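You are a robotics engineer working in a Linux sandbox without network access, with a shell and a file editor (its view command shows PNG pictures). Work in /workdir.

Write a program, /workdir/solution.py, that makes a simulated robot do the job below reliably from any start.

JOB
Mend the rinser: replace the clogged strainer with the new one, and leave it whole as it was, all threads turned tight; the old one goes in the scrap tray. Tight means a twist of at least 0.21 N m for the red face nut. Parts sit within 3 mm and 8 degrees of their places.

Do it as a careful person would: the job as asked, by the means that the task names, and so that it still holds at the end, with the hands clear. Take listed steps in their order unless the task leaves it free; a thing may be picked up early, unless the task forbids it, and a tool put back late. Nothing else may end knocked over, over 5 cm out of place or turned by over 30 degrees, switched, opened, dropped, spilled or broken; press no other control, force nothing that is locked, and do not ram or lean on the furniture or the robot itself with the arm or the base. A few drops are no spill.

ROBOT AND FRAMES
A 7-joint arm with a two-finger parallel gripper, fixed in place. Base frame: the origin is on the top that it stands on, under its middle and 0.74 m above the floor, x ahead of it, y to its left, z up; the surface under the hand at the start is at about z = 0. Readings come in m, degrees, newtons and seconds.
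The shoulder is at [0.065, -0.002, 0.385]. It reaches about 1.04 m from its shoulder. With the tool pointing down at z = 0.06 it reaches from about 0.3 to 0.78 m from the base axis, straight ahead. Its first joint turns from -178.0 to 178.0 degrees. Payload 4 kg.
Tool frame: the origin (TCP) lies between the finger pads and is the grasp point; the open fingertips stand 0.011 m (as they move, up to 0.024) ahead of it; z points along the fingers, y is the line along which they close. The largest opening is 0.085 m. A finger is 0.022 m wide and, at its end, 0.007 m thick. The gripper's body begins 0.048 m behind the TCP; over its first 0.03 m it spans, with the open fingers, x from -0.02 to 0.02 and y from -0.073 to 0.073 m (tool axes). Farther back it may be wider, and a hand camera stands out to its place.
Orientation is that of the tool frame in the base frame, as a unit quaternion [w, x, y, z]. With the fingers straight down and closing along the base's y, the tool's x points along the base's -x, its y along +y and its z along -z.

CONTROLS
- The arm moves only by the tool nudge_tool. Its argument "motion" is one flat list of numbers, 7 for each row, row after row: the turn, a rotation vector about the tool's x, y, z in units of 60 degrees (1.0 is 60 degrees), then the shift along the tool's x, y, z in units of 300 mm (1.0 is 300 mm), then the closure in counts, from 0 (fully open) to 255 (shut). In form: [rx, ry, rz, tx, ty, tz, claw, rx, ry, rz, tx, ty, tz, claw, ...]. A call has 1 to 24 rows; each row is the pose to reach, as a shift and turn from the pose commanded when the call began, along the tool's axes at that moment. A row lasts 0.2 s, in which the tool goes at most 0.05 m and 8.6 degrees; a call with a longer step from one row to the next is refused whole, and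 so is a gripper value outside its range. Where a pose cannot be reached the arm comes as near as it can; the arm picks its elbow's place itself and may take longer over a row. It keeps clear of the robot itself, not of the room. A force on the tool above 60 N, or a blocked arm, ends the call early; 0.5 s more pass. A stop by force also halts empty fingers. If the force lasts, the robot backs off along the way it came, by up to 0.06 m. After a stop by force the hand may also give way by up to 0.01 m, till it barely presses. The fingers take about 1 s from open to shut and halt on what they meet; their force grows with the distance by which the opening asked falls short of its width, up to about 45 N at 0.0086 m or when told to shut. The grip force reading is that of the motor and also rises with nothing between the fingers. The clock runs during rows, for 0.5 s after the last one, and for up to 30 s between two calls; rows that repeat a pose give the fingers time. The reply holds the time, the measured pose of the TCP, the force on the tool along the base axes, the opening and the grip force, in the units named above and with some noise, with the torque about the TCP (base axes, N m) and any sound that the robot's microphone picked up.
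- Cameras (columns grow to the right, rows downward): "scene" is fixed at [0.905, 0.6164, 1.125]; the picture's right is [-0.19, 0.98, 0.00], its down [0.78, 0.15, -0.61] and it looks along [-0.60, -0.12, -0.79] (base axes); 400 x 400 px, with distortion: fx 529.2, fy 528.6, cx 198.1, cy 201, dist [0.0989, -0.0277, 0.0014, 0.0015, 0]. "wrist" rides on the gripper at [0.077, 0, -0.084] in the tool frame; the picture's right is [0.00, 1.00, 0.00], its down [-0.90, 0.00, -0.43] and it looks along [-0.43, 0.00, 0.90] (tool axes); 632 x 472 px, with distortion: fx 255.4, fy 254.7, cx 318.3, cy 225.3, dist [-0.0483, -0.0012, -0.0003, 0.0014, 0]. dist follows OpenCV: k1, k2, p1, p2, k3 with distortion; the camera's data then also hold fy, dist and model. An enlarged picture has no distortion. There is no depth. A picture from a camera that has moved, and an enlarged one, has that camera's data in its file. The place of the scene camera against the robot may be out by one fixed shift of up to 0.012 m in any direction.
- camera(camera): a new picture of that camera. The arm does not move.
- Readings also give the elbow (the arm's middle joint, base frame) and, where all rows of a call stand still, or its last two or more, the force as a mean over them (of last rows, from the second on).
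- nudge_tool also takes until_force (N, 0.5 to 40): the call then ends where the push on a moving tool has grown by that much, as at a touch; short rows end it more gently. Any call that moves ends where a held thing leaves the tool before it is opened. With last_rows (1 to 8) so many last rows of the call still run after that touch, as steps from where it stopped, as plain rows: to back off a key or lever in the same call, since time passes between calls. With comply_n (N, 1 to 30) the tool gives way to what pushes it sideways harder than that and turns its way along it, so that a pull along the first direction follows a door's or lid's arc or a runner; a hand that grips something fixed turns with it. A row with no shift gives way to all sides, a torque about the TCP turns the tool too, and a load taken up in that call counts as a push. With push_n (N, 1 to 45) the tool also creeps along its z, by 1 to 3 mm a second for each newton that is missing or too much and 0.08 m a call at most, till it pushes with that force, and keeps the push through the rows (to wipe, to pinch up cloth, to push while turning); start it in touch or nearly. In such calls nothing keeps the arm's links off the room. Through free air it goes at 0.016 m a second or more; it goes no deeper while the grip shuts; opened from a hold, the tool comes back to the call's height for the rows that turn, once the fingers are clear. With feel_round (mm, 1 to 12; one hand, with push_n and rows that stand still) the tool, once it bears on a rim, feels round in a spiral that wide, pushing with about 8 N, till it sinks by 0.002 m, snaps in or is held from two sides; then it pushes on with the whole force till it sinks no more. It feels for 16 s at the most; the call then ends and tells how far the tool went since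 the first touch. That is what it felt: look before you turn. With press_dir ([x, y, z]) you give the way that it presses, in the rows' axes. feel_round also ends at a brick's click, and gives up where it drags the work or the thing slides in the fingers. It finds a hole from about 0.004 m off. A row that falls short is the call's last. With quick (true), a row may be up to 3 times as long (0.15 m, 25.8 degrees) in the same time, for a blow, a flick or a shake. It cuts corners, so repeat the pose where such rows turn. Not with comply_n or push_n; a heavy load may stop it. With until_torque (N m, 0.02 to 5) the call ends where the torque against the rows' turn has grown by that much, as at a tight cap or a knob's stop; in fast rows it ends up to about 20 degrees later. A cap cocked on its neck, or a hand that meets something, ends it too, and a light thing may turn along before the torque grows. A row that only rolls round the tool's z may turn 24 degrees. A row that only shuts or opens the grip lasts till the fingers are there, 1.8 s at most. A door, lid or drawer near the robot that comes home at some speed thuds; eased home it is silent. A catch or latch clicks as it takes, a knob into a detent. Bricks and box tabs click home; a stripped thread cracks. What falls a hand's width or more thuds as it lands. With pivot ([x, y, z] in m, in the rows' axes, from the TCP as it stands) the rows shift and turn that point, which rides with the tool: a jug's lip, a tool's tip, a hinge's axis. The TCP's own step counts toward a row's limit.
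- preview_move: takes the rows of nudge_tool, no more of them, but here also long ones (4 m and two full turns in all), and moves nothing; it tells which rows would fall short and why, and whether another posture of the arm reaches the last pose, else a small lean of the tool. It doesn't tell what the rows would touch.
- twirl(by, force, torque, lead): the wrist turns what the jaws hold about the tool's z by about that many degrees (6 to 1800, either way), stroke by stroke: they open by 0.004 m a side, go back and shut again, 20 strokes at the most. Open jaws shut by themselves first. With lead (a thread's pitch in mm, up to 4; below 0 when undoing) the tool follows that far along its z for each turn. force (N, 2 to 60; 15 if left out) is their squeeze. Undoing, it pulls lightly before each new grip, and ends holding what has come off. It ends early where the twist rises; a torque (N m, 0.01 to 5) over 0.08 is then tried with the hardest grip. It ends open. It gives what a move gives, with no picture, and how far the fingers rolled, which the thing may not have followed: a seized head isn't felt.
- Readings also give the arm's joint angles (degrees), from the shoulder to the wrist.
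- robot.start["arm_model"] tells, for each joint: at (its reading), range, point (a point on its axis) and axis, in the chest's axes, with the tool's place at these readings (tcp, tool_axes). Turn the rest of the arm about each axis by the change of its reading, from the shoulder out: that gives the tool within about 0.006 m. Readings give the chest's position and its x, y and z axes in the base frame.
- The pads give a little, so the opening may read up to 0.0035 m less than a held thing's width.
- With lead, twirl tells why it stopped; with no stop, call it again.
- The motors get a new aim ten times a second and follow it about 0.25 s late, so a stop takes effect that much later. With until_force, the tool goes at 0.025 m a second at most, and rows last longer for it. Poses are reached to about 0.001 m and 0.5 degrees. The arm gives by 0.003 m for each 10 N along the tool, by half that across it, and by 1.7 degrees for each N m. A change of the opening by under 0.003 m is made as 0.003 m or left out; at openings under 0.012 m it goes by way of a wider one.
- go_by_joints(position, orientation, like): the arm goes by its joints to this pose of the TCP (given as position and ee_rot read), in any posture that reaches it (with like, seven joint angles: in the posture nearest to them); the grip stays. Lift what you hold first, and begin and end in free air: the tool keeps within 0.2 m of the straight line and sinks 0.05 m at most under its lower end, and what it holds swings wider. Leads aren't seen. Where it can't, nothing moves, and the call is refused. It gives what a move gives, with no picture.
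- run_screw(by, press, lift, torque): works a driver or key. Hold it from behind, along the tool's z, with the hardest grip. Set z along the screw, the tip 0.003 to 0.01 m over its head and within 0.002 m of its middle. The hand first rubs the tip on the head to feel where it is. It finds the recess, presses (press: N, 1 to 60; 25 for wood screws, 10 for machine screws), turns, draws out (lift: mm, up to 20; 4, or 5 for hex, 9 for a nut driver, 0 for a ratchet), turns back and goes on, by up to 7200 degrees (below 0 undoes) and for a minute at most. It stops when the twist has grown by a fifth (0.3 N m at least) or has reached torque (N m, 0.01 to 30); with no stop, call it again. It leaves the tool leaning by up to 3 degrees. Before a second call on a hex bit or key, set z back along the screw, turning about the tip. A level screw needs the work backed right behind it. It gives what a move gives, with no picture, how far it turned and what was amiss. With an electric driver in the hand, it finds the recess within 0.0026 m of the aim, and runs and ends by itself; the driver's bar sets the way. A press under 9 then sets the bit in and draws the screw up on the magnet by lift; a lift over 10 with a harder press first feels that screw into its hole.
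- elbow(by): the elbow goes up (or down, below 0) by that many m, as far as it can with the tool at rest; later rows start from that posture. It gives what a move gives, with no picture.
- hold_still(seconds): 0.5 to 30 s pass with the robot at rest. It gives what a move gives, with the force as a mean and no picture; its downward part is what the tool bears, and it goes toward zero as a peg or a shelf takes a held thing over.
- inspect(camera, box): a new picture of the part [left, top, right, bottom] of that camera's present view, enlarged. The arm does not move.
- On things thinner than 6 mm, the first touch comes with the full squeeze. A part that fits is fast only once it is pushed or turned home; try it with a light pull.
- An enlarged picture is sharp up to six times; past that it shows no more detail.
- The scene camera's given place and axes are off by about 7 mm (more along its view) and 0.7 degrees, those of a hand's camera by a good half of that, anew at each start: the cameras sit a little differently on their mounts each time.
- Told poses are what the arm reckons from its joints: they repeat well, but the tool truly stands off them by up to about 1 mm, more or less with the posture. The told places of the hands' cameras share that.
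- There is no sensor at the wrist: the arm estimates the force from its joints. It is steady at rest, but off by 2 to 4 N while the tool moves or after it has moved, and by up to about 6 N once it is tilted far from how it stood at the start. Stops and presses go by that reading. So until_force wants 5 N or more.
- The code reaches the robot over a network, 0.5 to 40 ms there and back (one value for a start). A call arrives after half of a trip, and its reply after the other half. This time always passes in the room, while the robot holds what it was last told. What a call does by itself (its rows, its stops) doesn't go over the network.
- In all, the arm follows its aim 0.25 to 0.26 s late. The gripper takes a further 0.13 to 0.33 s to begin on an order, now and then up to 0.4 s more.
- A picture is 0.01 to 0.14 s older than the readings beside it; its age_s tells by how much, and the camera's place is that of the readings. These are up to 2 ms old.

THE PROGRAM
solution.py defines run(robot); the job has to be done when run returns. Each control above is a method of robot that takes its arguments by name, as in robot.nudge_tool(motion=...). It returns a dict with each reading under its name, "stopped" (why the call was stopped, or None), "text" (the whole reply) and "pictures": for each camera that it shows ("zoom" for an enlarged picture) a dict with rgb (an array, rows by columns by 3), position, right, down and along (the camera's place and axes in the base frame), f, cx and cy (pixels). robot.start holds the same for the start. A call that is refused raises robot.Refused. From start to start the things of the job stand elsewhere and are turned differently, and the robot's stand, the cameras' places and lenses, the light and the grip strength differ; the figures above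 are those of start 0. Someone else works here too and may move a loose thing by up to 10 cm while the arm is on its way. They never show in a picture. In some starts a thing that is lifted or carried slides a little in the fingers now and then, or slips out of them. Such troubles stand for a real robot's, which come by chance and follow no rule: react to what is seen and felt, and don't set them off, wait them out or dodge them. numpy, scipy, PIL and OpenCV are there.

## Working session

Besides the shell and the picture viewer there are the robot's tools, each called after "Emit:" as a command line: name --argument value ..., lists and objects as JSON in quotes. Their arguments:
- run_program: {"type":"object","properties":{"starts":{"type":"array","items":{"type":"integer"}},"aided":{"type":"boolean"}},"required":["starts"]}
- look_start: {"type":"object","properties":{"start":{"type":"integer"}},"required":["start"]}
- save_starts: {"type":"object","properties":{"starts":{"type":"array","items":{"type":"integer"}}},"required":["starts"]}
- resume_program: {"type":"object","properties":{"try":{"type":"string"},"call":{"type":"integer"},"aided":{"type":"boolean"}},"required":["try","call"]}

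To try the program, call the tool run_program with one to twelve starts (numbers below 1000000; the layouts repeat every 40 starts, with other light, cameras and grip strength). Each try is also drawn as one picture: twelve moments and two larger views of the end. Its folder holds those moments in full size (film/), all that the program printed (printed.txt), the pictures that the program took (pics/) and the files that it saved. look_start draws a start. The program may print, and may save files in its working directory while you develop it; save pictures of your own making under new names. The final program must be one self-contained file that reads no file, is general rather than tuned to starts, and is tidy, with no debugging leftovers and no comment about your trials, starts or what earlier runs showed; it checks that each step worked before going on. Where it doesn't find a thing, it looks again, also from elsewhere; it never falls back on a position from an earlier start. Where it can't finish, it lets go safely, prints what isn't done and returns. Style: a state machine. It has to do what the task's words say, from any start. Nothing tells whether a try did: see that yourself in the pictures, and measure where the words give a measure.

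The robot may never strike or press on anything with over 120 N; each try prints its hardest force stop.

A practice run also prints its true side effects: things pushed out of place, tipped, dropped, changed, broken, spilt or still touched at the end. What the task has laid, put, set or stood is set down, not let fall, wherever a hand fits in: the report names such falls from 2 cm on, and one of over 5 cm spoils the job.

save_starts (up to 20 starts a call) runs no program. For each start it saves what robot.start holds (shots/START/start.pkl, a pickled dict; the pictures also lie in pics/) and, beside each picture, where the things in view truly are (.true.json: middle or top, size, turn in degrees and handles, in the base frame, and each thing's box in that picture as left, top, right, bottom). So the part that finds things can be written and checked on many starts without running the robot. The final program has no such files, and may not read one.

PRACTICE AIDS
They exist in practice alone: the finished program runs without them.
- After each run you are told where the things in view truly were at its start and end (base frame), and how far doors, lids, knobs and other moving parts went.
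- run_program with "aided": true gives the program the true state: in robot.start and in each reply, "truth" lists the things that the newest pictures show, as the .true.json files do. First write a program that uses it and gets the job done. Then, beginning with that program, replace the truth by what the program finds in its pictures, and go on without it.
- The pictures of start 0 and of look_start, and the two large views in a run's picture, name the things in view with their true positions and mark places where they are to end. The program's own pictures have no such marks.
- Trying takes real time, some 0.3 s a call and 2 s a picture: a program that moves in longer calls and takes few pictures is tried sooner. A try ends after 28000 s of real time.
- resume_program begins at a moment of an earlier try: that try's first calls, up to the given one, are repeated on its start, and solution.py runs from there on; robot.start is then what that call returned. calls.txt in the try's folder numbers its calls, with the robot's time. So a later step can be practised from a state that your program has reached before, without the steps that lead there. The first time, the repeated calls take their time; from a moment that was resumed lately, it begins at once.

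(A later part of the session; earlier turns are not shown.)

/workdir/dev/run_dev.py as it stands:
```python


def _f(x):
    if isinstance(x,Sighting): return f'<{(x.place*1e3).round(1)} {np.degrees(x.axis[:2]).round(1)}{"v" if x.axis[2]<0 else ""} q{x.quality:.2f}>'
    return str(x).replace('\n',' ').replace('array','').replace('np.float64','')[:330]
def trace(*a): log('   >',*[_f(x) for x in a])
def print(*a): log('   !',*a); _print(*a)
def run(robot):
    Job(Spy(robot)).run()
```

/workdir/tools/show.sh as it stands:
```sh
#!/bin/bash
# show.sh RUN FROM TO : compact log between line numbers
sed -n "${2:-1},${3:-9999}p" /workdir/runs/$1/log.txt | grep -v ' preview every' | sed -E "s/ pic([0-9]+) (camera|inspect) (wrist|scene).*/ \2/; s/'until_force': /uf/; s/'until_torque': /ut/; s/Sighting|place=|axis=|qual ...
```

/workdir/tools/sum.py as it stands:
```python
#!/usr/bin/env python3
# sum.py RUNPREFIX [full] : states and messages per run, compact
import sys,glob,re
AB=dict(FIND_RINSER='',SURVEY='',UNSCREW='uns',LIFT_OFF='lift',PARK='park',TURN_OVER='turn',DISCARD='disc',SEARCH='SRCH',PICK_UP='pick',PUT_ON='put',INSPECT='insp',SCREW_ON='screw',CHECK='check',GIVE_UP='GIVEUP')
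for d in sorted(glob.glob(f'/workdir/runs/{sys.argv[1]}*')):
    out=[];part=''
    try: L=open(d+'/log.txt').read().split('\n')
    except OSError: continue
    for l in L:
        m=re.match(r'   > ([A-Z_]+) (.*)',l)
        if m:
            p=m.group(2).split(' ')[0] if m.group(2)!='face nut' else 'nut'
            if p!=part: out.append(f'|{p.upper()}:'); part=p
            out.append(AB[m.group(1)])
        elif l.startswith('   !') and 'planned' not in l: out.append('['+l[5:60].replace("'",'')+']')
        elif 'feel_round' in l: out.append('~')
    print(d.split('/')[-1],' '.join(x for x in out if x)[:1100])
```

Emit:
run_program --starts '[3,11,12,13,15,16]' --aided true

```text
start 3: the program ran to its end; ended at 256 s after 171 calls; force stops 0; side effects: valve bumper on the floor; valve face on the floor; picture: runs/023_start3/film.png
truly, at the start (base frame, m): new strainer middle [0.184, 0.506, 0.007], turned 52.0 degrees; blue bumper ring middle [0.255, 0.665, 0.116], turned 45.0 degrees; white spray face middle [0.255, 0.665, 0.129], turned 45.0 degrees; red face nut middle [0.255, 0.665, 0.144], turned 45.0 degrees; scrap tray top [0.064, 0.46, 0.004], turned 45.0 degrees
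truly, at the end (base frame, m): new strainer middle [0.184, 0.506, 0.007], turned 52.0 degrees; white spray face middle [0.767, -0.86, -0.717], turned -14.0 degrees; red face nut middle [0.279, 0.54, 0.009], turned 135.0 degrees; clogged strainer middle [0.255, 0.665, 0.112], turned 45.0 degrees; scrap tray top [0.064, 0.46, 0.004], turned 45.0 degrees
the bumper ring slipped out; looking for it
the bumper ring isn't to be seen
not done: take off the bumper ring with the spray face on it; put the clogged strainer in the scrap tray; fit the new strainer; fit the bumper ring; fit the spray face; screw the face nut on tight

start 11: the program ran to its end; ended at 516 s after 342 calls; force stops 0; side effects: none; picture: runs/023_start11/film.png
truly, at the start (base frame, m): new strainer middle [0.378, 0.609, 0.007], turned -118.0 degrees; blue bumper ring middle [0.254, 0.594, 0.116], turned 45.0 degrees; white spray face middle [0.254, 0.594, 0.129], turned 45.0 degrees; red face nut middle [0.254, 0.594, 0.144], turned 45.0 degrees; scrap tray top [0.064, 0.389, 0.004], turned 45.0 degrees; scrap tray middle [0.064, 0.389, 0.013], turned 45.0 degrees; leaflet middle [0.122, 0.704, 0.133], turned 45.0 degrees
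truly, at the end (base frame, m): blue bumper ring middle [0.254, 0.594, 0.116], turned 56.0 degrees; white spray face middle [0.255, 0.594, 0.13], turned 57.0 degrees; red face nut middle [0.154, 0.423, 0.014], turned -155.0 degrees; clogged strainer middle [0.073, 0.392, 0.011], turned 79.0 degrees; scrap tray top [0.071, 0.395, 0.004], turned 47.0 degrees; scrap tray middle [0.071, 0.395, 0.013], turned 47.0 degrees; leaflet middle [0.122, 0.704, 0.133], turned 45.0 degrees
the new strainer slipped out; looking for it
the bumper ring slipped out; looking for it
pick_up: something is in the way over the face nut
pick_up: something is in the way over the face nut
pick_up: something is in the way over the face nut
pick_up: something is in the way over the face nut
pick_up: something is in the way over the face nut
pick_up: something is in the way over the face nut
pick_up: something is in the way over the face nut
pick_up: something is in the way over the face nut
pick_up: something is in the way over the face nut
pick_up: something is in the way over the face nut
pick_up: something is in the way over the face nut
pick_up: something is in the way over the face nut
not done: screw the face nut on tight

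start 12: the program ran to its end; ended at 222 s after 155 calls; force stops 0; side effects: valve thumb nut on the floor; picture: runs/023_start12/film.png
truly, at the start (base frame, m): new strainer middle [0.29, 0.671, 0.007], turned -36.0 degrees; blue bumper ring middle [0.184, 0.594, 0.116], turned 45.0 degrees; white spray face middle [0.184, 0.594, 0.129], turned 45.0 degrees; red face nut middle [0.184, 0.594, 0.144], turned 45.0 degrees; scrap tray top [-0.007, 0.389, 0.004], turned 45.0 degrees
truly, at the end (base frame, m): new strainer middle [0.29, 0.671, 0.007], turned -36.0 degrees; blue bumper ring middle [0.184, 0.594, 0.116], turned 45.0 degrees; white spray face middle [0.184, 0.594, 0.13], turned 45.0 degrees; scrap tray top [-0.007, 0.389, 0.004], turned 45.0 degrees
the face nut slipped out; looking for it
the face nut isn't to be seen
not done: take the face nut off; take off the bumper ring with the spray face on it; put the clogged strainer in the scrap tray; fit the new strainer; fit the bumper ring; fit the spray face; screw the face nut on tight

start 13: the program ran to its end; ended at 550 s after 372 calls; force stops 0; side effects: valve face on the floor; picture: runs/023_start13/film.png
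truly, at the start (base frame, m): new strainer middle [0.785, 0.317, 0.007], turned 72.0 degrees; blue bumper ring middle [0.55, 0.29, 0.116], turned 0.0 degrees; white spray face middle [0.55, 0.29, 0.129], turned 0.0 degrees; red face nut middle [0.55, 0.29, 0.144], turned 0.0 degrees; scrap tray top [0.27, 0.28, 0.004], turned 0.0 degrees; scrap tray middle [0.27, 0.28, 0.013], turned 0.0 degrees; leaflet middle [0.542, 0.478, 0.133], turned -2.0 degrees
truly, at the end (base frame, m): new strainer middle [0.55, 0.29, 0.112], turned 80.0 degrees; blue bumper ring middle [0.55, 0.29, 0.116], turned 17.0 degrees; white spray face middle [0.308, -0.348, -0.733], turned -77.0 degrees; red face nut middle [0.439, 0.224, 0.009], turned -106.0 degrees; clogged strainer middle [0.268, 0.278, 0.011], turned 14.0 degrees; scrap tray top [0.27, 0.28, 0.004], turned 0.0 degrees
the bumper ring slipped out; looking for it
the new strainer slipped out; looking for it
the bumper ring slipped out; looking for it
the spray face isn't to be seen
not done: fit the spray face; screw the face nut on tight

start 15: the program ran to its end; ended at 555 s after 345 calls; force stops 0; side effects: none; picture: runs/023_start15/film.png
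truly, at the start (base frame, m): new strainer middle [0.211, 0.715, 0.007], turned -155.0 degrees; blue bumper ring middle [0.184, 0.594, 0.116], turned 45.0 degrees; white spray face middle [0.184, 0.594, 0.129], turned 45.0 degrees; red face nut middle [0.184, 0.594, 0.144], turned 45.0 degrees; scrap tray top [-0.007, 0.389, 0.004], turned 45.0 degrees
truly, at the end (base frame, m): blue bumper ring middle [0.183, 0.592, 0.115], turned 44.0 degrees; white spray face middle [0.184, 0.593, 0.129], turned 57.0 degrees; red face nut middle [0.184, 0.594, 0.144], turned 74.0 degrees; clogged strainer middle [-0.006, 0.387, 0.011], turned 66.0 degrees; scrap tray top [-0.007, 0.389, 0.004], turned 45.0 degrees; scrap tray middle [-0.007, 0.389, 0.013], turned 45.0 degrees; brass thumb nut middle [-0.214, 0.125, 0.009], turned 45.0 degrees; brass thumb nut middle [-0.264, 0.167, 0.009], turned 45.0 degrees; leaflet middle [0.04, 0.749, 0.133], turned 48.0 degrees; brass thumb nut middle [-0.315, 0.209, 0.009], turned 45.0 degrees
the face nut slipped out; looking for it
the face nut slipped out; looking for it
the rinser is mended

start 16: the program ran to its end; ended at 614 s after 518 calls; force stops 0; side effects: none; picture: runs/023_start16/film.png
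truly, at the start (base frame, m): new strainer middle [0.441, 0.229, 0.007], turned 46.0 degrees; blue bumper ring middle [0.5, 0.29, 0.116], turned 0.0 degrees; white spray face middle [0.5, 0.29, 0.129], turned 0.0 degrees; red face nut middle [0.5, 0.29, 0.144], turned 0.0 degrees; scrap tray top [0.22, 0.28, 0.004], turned 0.0 degrees
truly, at the end (base frame, m): blue bumper ring middle [0.5, 0.291, 0.116], turned 0.0 degrees; white spray face middle [0.5, 0.29, 0.13], turned 0.0 degrees; red face nut middle [0.37, 0.282, 0.009], turned -18.0 degrees; clogged strainer middle [0.22, 0.281, 0.011], turned 28.0 degrees; scrap tray top [0.22, 0.28, 0.004], turned 0.0 degrees; scrap tray middle [0.22, 0.28, 0.013], turned 0.0 degrees; leaflet middle [0.594, 0.501, 0.133], turned -8.0 degrees
the clogged strainer slipped out; looking for it
the face nut slipped out; looking for it
put_on: no way there for the arm
put_on: no way there for the arm
put_on: no way there for the arm
put_on: no way there for the arm
put_on: no way there for the arm
put_on: no way there for the arm
put_on: no way there for the arm
put_on: no way there for the arm
put_on: no way there for the arm
put_on: no way there for the arm
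put_on: no way there for the arm
put_on: no way there for the arm
put_on: no way there for the arm
not done: screw the face nut on tight
```

```bash
cd /workdir; tools/sum.py 023 | cut -c1-700; r=023_start16; n=$(grep -n 'no way there' runs/$r/log.txt | head -1 | cut -d: -f1); tools/show.sh $r $((n-16)) $((n)) 250;  r=023_start11; n=$(grep -n 'in the way over' runs/$r/log.txt | head -1 | cut -d: -f1); sed -n "$((n-22)),$((n))p" runs/$r/log.txt | grep -v 'preview every' | sed -E "s/ +/ /g; s/ (bum|spr|clo|new)\[[^ ]*//g; s/ Tz=[-0-9.]+//" | cut -c1-170
```

```text
023_start11 |NUT: uns park turn |BUMPER: lift park turn |CLOGGED: lift disc |NEW: pick put [DROP (new, PUT_ON) 60] [the new strainer slipped out; looking for it] insp SRCH pick put insp |BUMPER: pick put [DROP (bumper, PUT_ON) 15] [the bumper ring slipped out; looking for it] insp SRCH pick put insp |SPRAY: insp |NUT: pick pick pick [pick_up: something is in the way over the face nut] pick [pick_up: something is in the way over the face nut] pick [pick_up: something is in the way over the face nut] pick [pick_up: something is in the way over the face nut] pick [pick_up: something is in the way over the face nut] pick [pick_up: something is in the way over the face nut] pick [pick_up: somethi
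023_start12 |NUT: uns park [DROP (face, PARK) 15] [the face nut slipped out; looking for it] insp SRCH insp SRCH [the face nut isnt to be seen] GIVEUP [not done: take the face nut off; take off the bumper ri]
023_start13 |NUT: uns park turn |BUMPER: lift park [DROP (bumper, PARK) 15] [the bumper ring slipped out; looking for it] insp SRCH pick park turn turn turn |CLOGGED: lift disc |NEW: pick [the new strainer slipped out; looking for it] insp SRCH pick SRCH pick put insp |BUMPER: pick put [DROP (bumper, PUT_ON) 0] [the bumper ring slipped out; looking for it] insp SRCH pick park turn pick put insp |SPRAY: insp SRCH insp SRCH [the spray face isnt to be seen] GIVEUP [not done: fit the spray face; screw the face nut on tig]
023_start15 |NUT: uns park [DROP (face, PARK) 0] [the face nut slipped out; looking for it] insp SRCH pick park turn |BUMPER: lift park turn |CLOGGED: lift disc |NEW: pick put insp |BUMPER: pick put ~ insp |SPRAY: insp |NUT: pick put [DROP (face, PUT_ON) 30] [the face nut slipped out; looking for it] insp SRCH pick park turn turn turn pick put screw |: check [the rinser is mended]
023_start16 |NUT: uns park turn |BUMPER: lift park turn |CLOGGED: lift disc [DROP (clogged, DISCARD) 30] [the clogged strainer slipped out; looking for it] insp SRCH pick disc |NEW: pick put insp |BUMPER: pick put insp |SPRAY: insp |NUT: pick put [DROP (face, PUT_ON) 60] [the face nut slipped out; looking for it] insp SRCH pick pick park turn turn pick put [put_on: no way there for the arm] park turn pick put [put_on: no way there for the arm] put [put_on: no way there for the arm] park turn pick put [put_on: no way there for the arm] put [put_on: no way there for the arm] park turn pick put [put_on: no way there for the arm] put [put_on: no way there for the arm] park turn pick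 put [put_on:
023_start3 |NUT: uns park turn |BUMPER: lift park [DROP (bumper, PARK) 45] [the bumper ring slipped out; looking for it] insp SRCH insp SRCH [the bumper ring isnt to be seen] GIVEUP [not done: take off the bumper ring with the spray face ]
#266 nudge14 t=401.3 [0.4296 0.1468 0.2001] sp=-15 F=[0.5, 0.0, 1.3] Tz=0.08 op=0.0459 j3=-42 
#267 camera
#268 inspect
 > seen <[428.6 144.2 -1. ] [0. 0.] q0.79>
#269 nudge24 {uf10} t=406.9 [0.4277 0.1442 0.0815] sp=-15 F=[-0.1, 1.6, 2.4] Tz=0.1 op=0.0459 j3=-27 
#270 nudge3 {uf10} t=408.0 [0.4273 0.1431 0.0667] sp=-15 F=[0.3, 1.6, 1.5] Tz=0.11 op=0.0459 j3=-25 
#271 inspect
 > seen <[428.2 144.3 -0.2] [0. 0.] q0.88>
#272 nudge8 {uf10} t=410.3 [0.4278 0.1448 0.0275] sp=-15 F=[-0.3, 1.3, 1.0] Tz=0.09 op=0.0459 j3=-19 
#273 nudge1 t=411.8 [0.4278 0.1446 0.0274] sp=-15 F=[0.5, 1.0, 1.3] Tz=0.05 op=0.0269 j3=-19 
#274 nudge5 t=414.1 [0.4291 0.1457 0.2001] sp=-15 F=[1.0, 0.0, 0.8] Tz=0.04 op=0.0269 j3=-42 
 > PUT_ON face nut
#275 preview would fall short: row 12, 13, 14, 15, 16, 17, 18, 19, 20, 21, 22 (row 12: joint 6, 7 at its end (1 is at the shoulder); short by 0.011 m and
#276 elbow {'by': 0.3} t=416.0 [0.4291 0.1455 0.2 ] sp=-15 F=[-1.7, 0.5, 0.8] Tz=0.0 op=0.0269 j3=-6 ['out of reach, approached as far as the arm can: row 1']
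#277 preview would fall short: row 12, 13, 14, 15, 16, 17, 18, 19, 20, 21, 22 (row 12: joint 7 at its end (1 is at the shoulder); short by 0.011 m and 9.
#278 go_by_joints REFUSED it found no way there; nothing moved
 > PICK_UP face nut
#227 nudge9 t=337.2 [0.2156 0.4698 0.1997] sp=-45 ln=[ 0.2 -0.2] F=[-0.3, 0.5, 0.8] op=0.0463 gf=0 j3=16 j7=-34 
#228 pic46 camera wrist 
 > PICK_UP face nut
#230 nudge6 t=339.1 [0.1439 0.4165 0.2 ] sp=-45 ln=[ 0.1 -0.1] F=[-1.0, 0.9, 1.3] op=0.0463 gf=0 j3=15 j7=-34 
#231 pic47 camera wrist 
#232 pic48 inspect wrist 
 > seen <[139.6 424.5 13.5] [ 24.2 -52. ] q0.69>
 > PICK_UP face nut
#234 nudge14 t=343.9 [0.1436 0.4168 0.1999] sp=35 ln=[-0. -0.3] F=[-0.2, 0.0, 0.8] op=0.0463 gf=0 j3=-8 j7=30 
#235 pic49 camera wrist 
#236 pic50 inspect wrist 
 > seen <[139.2 424.6 13.7] [ 23.2 -52.4]v q0.78>
#237 nudge24 {'until_force': 10} t=350.5 [0.143 0.4165 0.082 ] sp=36 ln=[-0. -0.3] F=[0.3, -0.4, 0.8] op=0.0463 gf=0 j3=-5 j7=27 
#238 nudge2 {'until_force': 10} t=351.4 [0.1432 0.4165 0.0725] sp=36 ln=[-0. -0.3] F=[0.5, 0.4, 2.0] op=0.0463 gf=0 j3=-5 j7=27 
#239 pic51 inspect wrist 
 > seen <[139.2 424.8 14. ] [ 23.6 -52.2]v q0.88>
#240 nudge8 {'until_force': 10} t=354.8 [0.1431 0.4171 0.0461] sp=36 ln=[-0.1 -0.1] F=[-0.6, 0.0, 2.6] op=0.0463 gf=1 j3=-4 j7=26 STOP in row 8: the force on the tool cha
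#241 nudge3 {'until_force': 10} t=355.9 [0.1422 0.4164 0.0447] sp=36 ln=[-0.1 0.1] F=[-0.8, 0.7, 0.6] op=0.0463 gf=0 j3=-4 j7=26 STOP in row 3: the force on the tool chan
 ! pick_up: something is in the way over the face nut
```

```bash
cd /workdir; r=023_start16; n=$(grep -n 'no way there' runs/$r/log.txt | head -1 | cut -d: -f1); sed -n "$((n-62)),$((n))p" runs/$r/log.txt | grep -v 'preview every\|pic[0-9]\|> hold\|> seen' | sed -E "s/ +/ /g; s/ F=\[[^]]*\]//; s/ Tz=[-0-9.]+//; s/ op=.*gf=[0-9]+//; s/\{[^}]*\}//; s/STOP.*/STOP/" | cut -c1-200 | tail -42; grep -c . runs/023_start16/calls.txt; grep -i 'j7\|joint' runs/023_start16/printed.txt | head -3
```

```text
 > seat face nut <[0. 0. 0.] [0. 0.] q0.00>
 > on head <[499.9 289.2 130. ] [0. 0.] q0.00>
 > SEARCH face nut
#232 nudge1 t=350.8 [0.4999 0.2899 0.1999] sp=30 ln=[0.3 0. ] j3=15 j7=40 
 > PICK_UP face nut
#235 nudge9 t=354.0 [0.6351 0.1869 0.1996] sp=0 ln=[-0. 0.1] j3=26 j7=14 
 > PICK_UP face nut
#239 nudge14 t=358.6 [0.6336 0.1879 0.2005] sp=-83 ln=[-0.1 -0.1] j3=44 j7=-60 
#242 nudge24  t=365.2 [0.6333 0.1869 0.0823] sp=-83 ln=[-0.1 -0.1] j3=40 j7=-56 
#243 nudge2  t=366.1 [0.6336 0.187 0.0733] sp=-83 ln=[-0.1 -0.1] j3=39 j7=-56 
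#245 nudge9  t=369.7 [0.6342 0.1866 0.033 ] sp=-83 ln=[-0.1 -0.1] j3=37 j7=-55 
#246 nudge1 t=371.5 [0.6337 0.1868 0.0331] sp=-83 ln=[-0.1 -0.1] j3=37 j7=-55 
#247 nudge5 t=373.0 [0.6334 0.187 0.2003] sp=-83 ln=[-0.1 -0.1] j3=43 j7=-60 
 > PARK face nut
#249 nudge10 t=375.8 [0.4286 0.1455 0.1999] sp=-45 ln=[ 0.1 -0. ] j3=37 j7=-17 
#251 nudge4 t=377.1 [0.4289 0.1461 0.073 ] sp=-45 ln=[ 0.1 -0. ] j3=21 j7=-6 
#253 hold_  t=378.2 [0.4288 0.1461 0.0731] sp=-45 ln=[ 0.1 -0. ] j3=21 j7=-6 
#254 nudge1 t=378.9 [0.4286 0.1468 0.0556] sp=-45 ln=[ 0.1 -0. ] j3=19 j7=-4 
#255 nudge15  t=382.3 [0.4291 0.1462 0.033 ] sp=-45 ln=[ 0.1 -0. ] j3=16 j7=-2 STOP
#256 nudge1 t=383.6 [0.4291 0.1462 0.0329] sp=-45 ln=[ 0.1 -0. ] j3=15 j7=-2 
 > TURN_OVER face nut
#257 nudge6 t=385.5 [0.4379 0.1418 0.0335] sp=-44 ln=[13.3 32.3] j3=14 j7=-8 
#258 nudge1  t=386.2 [0.438 0.1421 0.0298] sp=-44 ln=[13.4 32.3] j3=14 j7=-8 
#259 nudge1 t=387.7 [0.4381 0.1421 0.0299] sp=-44 ln=[13.4 32.3] j3=14 j7=-8 
#260 nudge14 t=391.1 [0.4138 0.1521 0.0314] sp=-46 ln=[-21.6 -50.6] j3=9 j7=-32 
#261 nudge9  t=393.1 [0.4131 0.1524 0.0225] sp=-46 ln=[-21.6 -50.8] j3=9 j7=-33 STOP
#262 nudge5  t=394.2 [0.413 0.1526 0.0225] sp=-46 ln=[-21.6 -50.8] j3=9 j7=-32 STOP
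#263 nudge1 t=395.5 [0.413 0.1526 0.0224] sp=-46 ln=[-21.6 -50.8] j3=9 j7=-32 
 > TURN_OVER face nut
#264 nudge6 t=397.2 [0.4144 0.1529 0.1999] sp=-46 ln=[-21.5 -50.6] j3=16 j7=-3 
 > PICK_UP face nut
#266 nudge14 t=401.3 [0.4296 0.1468 0.2001] sp=-15 ln=[0.1 0.4] j3=-42 j7=134 
#269 nudge24  t=406.9 [0.4277 0.1442 0.0815] sp=-15 ln=[0.1 0.3] j3=-27 j7=121 
#270 nudge3  t=408.0 [0.4273 0.1431 0.0667] sp=-15 ln=[0.1 0.3] j3=-25 j7=120 
#272 nudge8  t=410.3 [0.4278 0.1448 0.0275] sp=-15 ln=[0.1 0.3] j3=-19 j7=116 
#273 nudge1 t=411.8 [0.4278 0.1446 0.0274] sp=-15 ln=[0.1 0.3] j3=-19 j7=116 
#274 nudge5 t=414.1 [0.4291 0.1457 0.2001] sp=-15 ln=[0.1 0.3] j3=-42 j7=133 
 > PUT_ON face nut
#275 preview would fall short: row 12, 13, 14, 15, 16, 17, 18, 19, 20, 21, 22 (row 12: joint 6, 7 at its end (1 is at the shoulder); short by 0.011 m and
#276 elbow  t=416.0 [0.4291 0.1455 0.2 ] sp=-15 ln=[0.1 0.3] j3=-6 j7=161 ['out of reach, approached as far as the arm can: row 1']
#277 preview would fall short: row 12, 13, 14, 15, 16, 17, 18, 19, 20, 21, 22 (row 12: joint 7 at its end (1 is at the shoulder); short by 0.011 m and 9.
#278 go_by_joints REFUSED it found no way there; nothing moved
479
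```

```bash
cd /workdir; r=023_start13; n=$(grep -n 'new strainer slipped' runs/$r/log.txt | head -1 | cut -d: -f1); sed -n "$((n-5)),$((n+40))p" runs/$r/log.txt | grep -v 'preview every' | sed -E "s/ +/ /g; s/ (bum|spr|clo|fac)\[[^ ]*//g; s/ Tz=[-0-9.]+//; s/ F=\[[^]]*\]//;s/ j3.*j7=[-0-9]+//" | cut -c1-200 | head -34
```

```text
#167 pic28 inspect wrist new[0.785,0.317,0.007]/0
 > seen <[785.3 317.7 -0.4] [ 0. -0.] q1.00>
#168 nudge9 {'until_force': 10} t=275.1 [0.7803 0.3155 0.028 ] sp=0 ln=[ 7.8 -18.1] op=0.0525 gf=0 
#169 nudge1 t=276.4 [0.7801 0.3154 0.0278] sp=0 ln=[ 7.8 -18.1] op=0.0333 gf=45 
#170 nudge5 t=278.2 [0.7805 0.3161 0.1987] sp=0 ln=[ 7.9 -18.2] op=0.0 gf=33 STOP in row 5: the held thing left the tool; the commanded pose is now the measured one ['heard: thud']
 ! the new strainer slipped out; looking for it
 > INSPECT new strainer
#171 nudge1 t=280.3 [0.7805 0.316 0.1987] sp=0 ln=[ 7.9 -18.2] op=0.0852 gf=0 
#173 nudge10 t=282.9 [0.55 0.2903 0.2002] sp=0 ln=[ 0.1 -0.1] op=0.0852 gf=0 
#174 pic29 inspect wrist new[0.825,0.288,0.007]/0
 > seat new strainer <[0. 0. 0.] [0. 0.] q0.00>
 > on head <[550.1 290.1 130. ] [0. 0.] q0.00>
 > SEARCH new strainer
#175 nudge1 t=283.9 [0.5501 0.2903 0.1999] sp=0 ln=[ 0.1 -0.1] op=0.0852 gf=0 
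#176 pic30 camera wrist new[0.825,0.288,0.007]/0
 > PICK_UP new strainer
#178 nudge19 t=289.1 [ 0.6164 -0.2186 0.1998] sp=-0 ln=[ 0.2 -0. ] op=0.0519 gf=0 
#179 pic31 camera wrist new[0.825,0.288,0.007]/0
#180 pic32 inspect wrist new[0.825,0.288,0.007]/0
 > seen <[ 616.9 -218.6 0. ] [0. 0.] q0.00>
 > SEARCH new strainer
#181 nudge1 t=290.7 [ 0.6165 -0.2185 0.1999] sp=-0 ln=[ 0.2 -0. ] op=0.0852 gf=0 
#182 pic33 camera wrist new[0.825,0.288,0.007]/0
#183 pic34 camera scene new[0.825,0.288,0.007]/0
 > PICK_UP new strainer
#185 nudge22 t=296.5 [0.826 0.2818 0.2002] sp=-0 ln=[ 9.6 -26.2] op=0.0519 gf=0 
#186 pic35 camera wrist new[0.825,0.288,0.007]/0
#187 pic36 inspect wrist new[0.825,0.288,0.007]/0
 > seen <[825.5 288.2 0.5] [-0. -0.] q1.00>
#188 nudge24 {'until_force': 10} t=302.0 [0.8195 0.2847 0.0824] sp=-0 ln=[ 9.8 -26.1] op=0.0519 gf=0 
#189 nudge3 {'until_force': 10} t=303.1 [0.819 0.2856 0.0688] sp=-0 ln=[ 9.8 -26.1] op=0.0519 gf=0 
#190 pic37 inspect wrist new[0.825,0.288,0.007]/0
 > seen <[825.6 288.1 -0.1] [ 0. -0.] q1.00>
#191 nudge9 {'until_force': 10} t=305.5 [0.8191 0.2855 0.0284] sp=-0 ln=[ 9.8 -26.1] op=0.0519 gf=0 
```

```bash
cd /workdir && cat build.sh && wc -l src/*.py dev/*.py
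```

```text
#!/bin/bash
# build.sh [extra dev files]
cd /workdir; cat src/[a-y]_*.py dev/spy.py dev/run_dev.py "$@" > solution.py; python3 -m pyflakes solution.py 2>/dev/null | grep -v redefinition | head; python3 -m py_compile solution.py
  106 src/a_head.py
  158 src/b_view.py
  147 src/c_fit.py
  210 src/d_arm.py
  136 src/e_room.py
  219 src/f_hand.py
  494 src/g_job.py
   57 dev/base0.py
   33 dev/exp1.py
   29 dev/exp_looks.py
   29 dev/faults.py
    9 dev/run_dev.py
   33 dev/spy.py
 1660 total
```

```bash
cd /workdir && cat src/a_head.py src/b_view.py
```

```text
"""Mend the rinser: swap its clogged strainer for the new one and tighten it up again.

The rinser is a stack on an upright threaded stem: strainer, bumper ring, spray face, face nut.
Lengths are in metres and angles in degrees, in the robot's base frame unless said otherwise.
"""
from collections import Counter
from contextlib import suppress
from copy import copy
from dataclasses import dataclass, replace
from enum import Enum, auto
from functools import cached_property
from itertools import chain, combinations, product

import cv2
import numpy as np
from scipy.optimize import least_squares
from scipy.spatial.transform import Rotation

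UP = np.array([0.0, 0.0, 1.0])


@dataclass(frozen=True, eq=False)
class Sighting:
    """Where the middle of a part's foot is, which way its axis points, and how well a picture bore this out."""
    place: np.ndarray
    axis: np.ndarray
    quality: float = 1.0

    @property
    def tilt(self):
        return np.degrees(np.arccos(np.clip(self.axis[2], -1, 1)))

    @property
    def on_its_side(self):
        return 45 < self.tilt < 135


@dataclass(frozen=True)
class Part:
    """A round part. Its heights count from its foot."""
    name: str
    colour: str
    width: float
    height: float
    seat: float      # height of its foot on the closed rinser
    tips: float      # height to which the fingertips come down its side
    outline: tuple   # (radius, height) circles that span its silhouette
    foot_rim: float = 0.0   # radius of an edge that only its foot has; 0 if it is the same either way up

    def middle(self, seen):
        return seen.place + self.height / 2 * seen.axis

    def depth(self, axis):
        """How far its lowest point lies under its middle."""
        return self.width / 2 * np.hypot(axis[0], axis[1]) + self.height / 2 * abs(axis[2])

    def floor(self, seen):
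        """The point under its middle that is level with its lowest point."""
        return self.middle(seen) - self.depth(seen.axis) * UP

    def silhouette(self, seen, count=48):
        return circles(seen.place, seen.axis, self.outline, count)

    def lying(self, floor, axis=UP):
        return Sighting(floor + self.depth(axis) * UP - self.height / 2 * axis, axis)


STRAINER = ((0.0162, 0.0), (0.01688, 0.0007), (0.01688, 0.0133), (0.0162, 0.014))
NUT = Part("face nut", "red", 0.028, 0.017, 0.1356, 0.004,
           ((0.009, 0.0), (0.01343, 0.0044), (0.0136, 0.0162), (0.01286, 0.017)), foot_rim=0.009)
FACE = Part("spray face", "white", 0.045, 0.013, 0.1226, 0.0055, ((0.0225, 0.0), (0.0225, 0.013)))
RING = Part("bumper ring", "blue", 0.058, 0.021, 0.1052, 0.004,
            ((0.0289, -0.0002), (0.029, 0.0195), (0.0274, 0.021)), foot_rim=0.0185)
OLD = Part("clogged strainer", "brown", 0.034, 0.014, 0.1052, 0.0025, STRAINER)
NEW = Part("new strainer", "green", 0.034, 0.014, 0.1052, 0.0025, STRAINER)
STEM = Part("stem's tip", "brass", 0.008, 0.0, 0.1465, 0.0, ((0.004, -0.006), (0.004, -0.0008), (0.0032, 0.0)))
RIDE = FACE.seat - RING.seat    # the face's foot over the ring's, when it lies on the ring
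HOLES, HOLE_CIRCLE = 18, 0.0182     # the face's spray holes
TRAY_SIZE = np.array([0.12, 0.10, 0.025])
TRAY_FLOOR = 0.004
PITCH = 0.00125


def unit(v):
    return v / np.linalg.norm(v, axis=-1, keepdims=True)


def turn(vector):
    """Rotation matrix of a rotation vector given in degrees."""
    return Rotation.from_rotvec(np.array(vector, float), degrees=True).as_matrix()


def heading(angle):
    return np.array([np.cos(np.radians(angle)), np.sin(np.radians(angle)), 0.0])


def at_height(place, z):
    return np.array([place[0], place[1], z], float)


def circles(place, axis, outline, count=48):
    """Points on coaxial (radius, height) circles about an axis through a place."""
    first = unit(np.cross(axis, [1.0, 0, 0] if abs(axis[0]) < 0.9 else [0, 1.0, 0]))
    angles = np.linspace(0, 2 * np.pi, count, endpoint=False)[:, None]
    round_ = np.cos(angles) * first + np.sin(angles) * np.cross(axis, first)
    return np.vstack([place + height * axis + radius * round_ for radius, height in outline])


# ---------------------------------------------------------------- pictures

# colour: its hue, how far that may be off, and the least and greatest depth of its tint
HUES = {"red": (-3, 24, 0.28, 9), "blue": (128, 35, 0.25, 9), "green": (212, 32, 0.25, 9),
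        "yellow": (280, 20, 0.55, 9), "brass": (284, 22, 0.42, 9), "brown": (304, 16, 0.22, 0.62)}


def disc(width):
    return cv2.getStructuringElement(cv2.MORPH_ELLIPSE, (int(width / 2) * 2 + 1,) * 2)


class Camera:
    """A camera's lens and place. Its axes are the columns right, down and along."""

    def __init__(self, picture):
        self.position = np.array(picture["position"], float)
        axes = np.array([picture["right"], picture["down"], picture["along"]], float).T
        self.axes = Rotation.from_matrix(axes).as_matrix()
        self.f = picture["f"]
        self.lens = np.array([[self.f, 0, picture["cx"]], [0, picture.get("fy", self.f), picture["cy"]], [0, 0, 1]])
        self.dist = np.array(picture.get("dist", np.zeros(5)), float)
        self.size = np.array(np.shape(picture["rgb"])[1::-1])

    def placed(self, position, axes):
        other = copy(self)
        other.position, other.axes = position, axes
        return other

    def corrected(self, error):
        """The same with a mounting error (shift, then turn, in its own axes) put right."""
        return self.placed(self.position + self.axes @ error[:3], self.axes @ turn(error[3:]))

    def pixels(self, points):
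        local = (np.atleast_2d(points) - self.position) @ self.axes
        flat = local[:, :2] / np.maximum(local[:, 2:], 1e-3)
        if self.dist.any():
            k1, k2, p1, p2, k3 = self.dist
            x, y = np.clip(flat, -1.7, 1.7).T
            rr = x * x + y * y
            gain = 1 + rr * (k1 + rr * (k2 + rr * k3))
            flat = np.stack([x * gain + 2 * p1 * x * y + p2 * (rr + 2 * x * x),
                             y * gain + 2 * p2 * x * y + p1 * (rr + 2 * y * y)], axis=1)
        return flat * self.lens[[0, 1], [0, 1]] + self.lens[:2, 2]

    def rays(self, pixels):
        flat = cv2.undistortPoints(np.array(pixels, float).reshape(-1, 1, 2), self.lens, self.dist).reshape(-1, 2)
        return unit(np.c_[flat, np.ones(len(flat))] @ self.axes.T)

    def on_level(self, pixels, z):
        """Where the pixels' rays meet the level z."""
        rays = self.rays(pixels)
        return self.position + rays * (z - self.position[2]) / np.minimum(rays[:, 2:], -1e-3)

    def shows(self, pixels, border=0):
        return np.all((pixels >= border) & (pixels <= self.size - 1 - border), axis=-1)


class View(Camera):
    """A picture, with its colours freed from the camera's colour cast."""

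    def __init__(self, picture, cast=None):
        super().__init__(picture)
        self.rgb = np.asarray(picture["rgb"], np.float32)
        self.grey = self.rgb.mean(axis=2)
        self.smooth = cv2.GaussianBlur(self.rgb, (0, 0), 0.7)
        logs = np.log(self.smooth + 8)
        chroma = logs[..., [0, 2]] - logs[..., [1]]
        self.cast = np.median(chroma[self.grey > 50], axis=0) if cast is None else cast
        self.redness, self.blueness = np.moveaxis(chroma - self.cast, 2, 0)

    @cached_property
    def busy(self):
        """Pixels that can't be plain table: edges, strong colours and dark things."""
        shade = np.log(cv2.GaussianBlur(self.grey, (0, 0), 1.3) + 25)
        edges = abs(shade - cv2.GaussianBlur(shade, (0, 0), 3)) > 0.025
        return edges | (np.hypot(self.redness, self.blueness) > 0.3) | (self.grey < 0.3 * np.median(self.grey))

    def sample(self, image, pixels):
        """An image's values at a grid of pixels."""
        return cv2.remap(image, np.asarray(pixels, np.float32), None, cv2.INTER_LINEAR,
                         borderMode=cv2.BORDER_REPLICATE)

    def mask(self, colour):
        """Pixels of a colour, told by their hue and the depth of their tint."""
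        hue, spread, least, most = HUES[colour]
        tint = (self.redness + 1j * self.blueness) * np.exp(-1j * np.radians(hue))
        return (abs(np.angle(tint, deg=True)) < spread) & (abs(tint) > least) & (abs(tint) < most)

    def blobs(self, colour, least, gap=0):
        """Pixel lists of the patches of a colour that have some least area. Patches within a gap count as one."""
        mask = cv2.morphologyEx(self.mask(colour).astype(np.uint8), cv2.MORPH_OPEN, disc(gap / 4))
        count, labels, stats, _ = cv2.connectedComponentsWithStats(cv2.morphologyEx(mask, cv2.MORPH_CLOSE, disc(gap)))
        return [np.argwhere(labels == i)[:, ::-1].astype(float)
                for i in range(1, count) if stats[i, cv2.CC_STAT_AREA] >= least]

    def hull(self, pixels):
        """Mask of the convex hull of some pixels."""
        canvas = np.zeros(self.grey.shape, np.uint8)
        corners = np.round(np.clip(pixels, -5000, 5000) * 16).astype(np.int32)
        return cv2.fillConvexPoly(canvas, cv2.convexHull(corners), 1, shift=4) > 0

    def stencil(self, points):
        return self.hull(self.pixels(points))


def overlap(seen, expected, window):
    return (seen & expected & window).sum() / max(((seen | expected) & window).sum(), 1)


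def spot_rinser(view):
    """The place of what looks most like the closed rinser, or None."""
    found = [(0.1, None)]
    red, blue = view.mask("red"), view.mask("blue")
    for blob in view.blobs("red", 12):
        place = at_height(view.on_level(blob.mean(axis=0), NUT.seat + 0.011)[0], 0)
        nut, face, ring = (view.stencil(circles(place + p.seat * UP, UP, p.outline)) for p in (NUT, FACE, RING))
        face &= ~view.stencil(circles(place + RING.seat * UP, UP, RING.outline[:1])) | view.stencil(
            circles(place + RING.seat * UP, UP, ((FACE.width / 2, RING.height), (FACE.width / 2, 0.031))))
        window = view.stencil(circles(place, UP, ((0.038, 0.108), (0.038, 0.15))))
        found.append((overlap(red, nut, window) * overlap(blue, ring & ~face & ~nut, window), place))
    return max(found, key=lambda item: item[0])[1]


def spot_face(view, level):
    """(likeness, floor point) of the best matches to the face's pattern of holes, in a map of a level."""
    steps = np.arange(-0.45, 0.45, 0.001)
    grid = np.stack(np.meshgrid(view.position[0] + steps, view.position[1] + steps, [level + FACE.height]), -1)[:, :, 0]
    pixels = view.pixels(grid.reshape(-1, 3)).reshape(len(steps), len(steps), 2)
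    grey = view.sample(view.grey, pixels) + 10
    dark = np.minimum(1 - grey / cv2.morphologyEx(grey, cv2.MORPH_CLOSE, disc(7)), 0.25) * view.shows(pixels)
    offsets = np.stack(np.meshgrid(*[np.arange(-21, 22) * 0.001] * 2), -1)[:, :, None]
    likeness = np.zeros_like(grey)
    for phase in np.arange(0, 1, 0.2):
        holes = np.array([HOLE_CIRCLE * heading((hole + phase) * 360 / HOLES)[:2] for hole in range(HOLES)])
        pattern = np.exp(-((offsets - holes) ** 2).sum(axis=3) / 0.0016 ** 2).sum(axis=2).astype(np.float32)
        inside = (abs(np.linalg.norm(offsets[:, :, 0], axis=2) - 0.014) < 0.0065).astype(np.float32)
        pattern = inside * (pattern - pattern[inside > 0].mean())
        energy = cv2.filter2D(dark ** 2, -1, inside) - cv2.filter2D(dark, -1, inside) ** 2 / inside.sum()
        likeness = np.maximum(likeness, cv2.filter2D(dark, -1, pattern) / np.linalg.norm(pattern)
                              / np.sqrt(np.maximum(energy, 0) + 0.02))
    peaks = (likeness == cv2.dilate(likeness, disc(21))) & (likeness > 0.55)
    return [(value, at_height(point, level)) for value, point in zip(likeness[peaks], grid[peaks])]


def spot_parts(view, part, level=0.0):
    """(likeness, floor point) of what looks like the part lying on a level, in any attitude."""
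    if part is FACE:
        yield from spot_face(view, level)
        return
    scale = view.f / (view.position[2] - level)
    for blob in view.blobs(part.colour, max(12, (0.3 * part.width * scale) ** 2 / 4), 0.008 * scale):
        filled = view.hull(blob)
        middle = np.argwhere(filled).mean(axis=0)[::-1]
        for axis in [UP] + [heading(angle) for angle in range(0, 180, 30)] if len(blob) > 0.25 * filled.sum() else []:
            floor = at_height(view.on_level(middle, level + part.depth(axis))[0], level)
            yield overlap(filled, view.stencil(part.silhouette(part.lying(floor, axis))), True), floor
```

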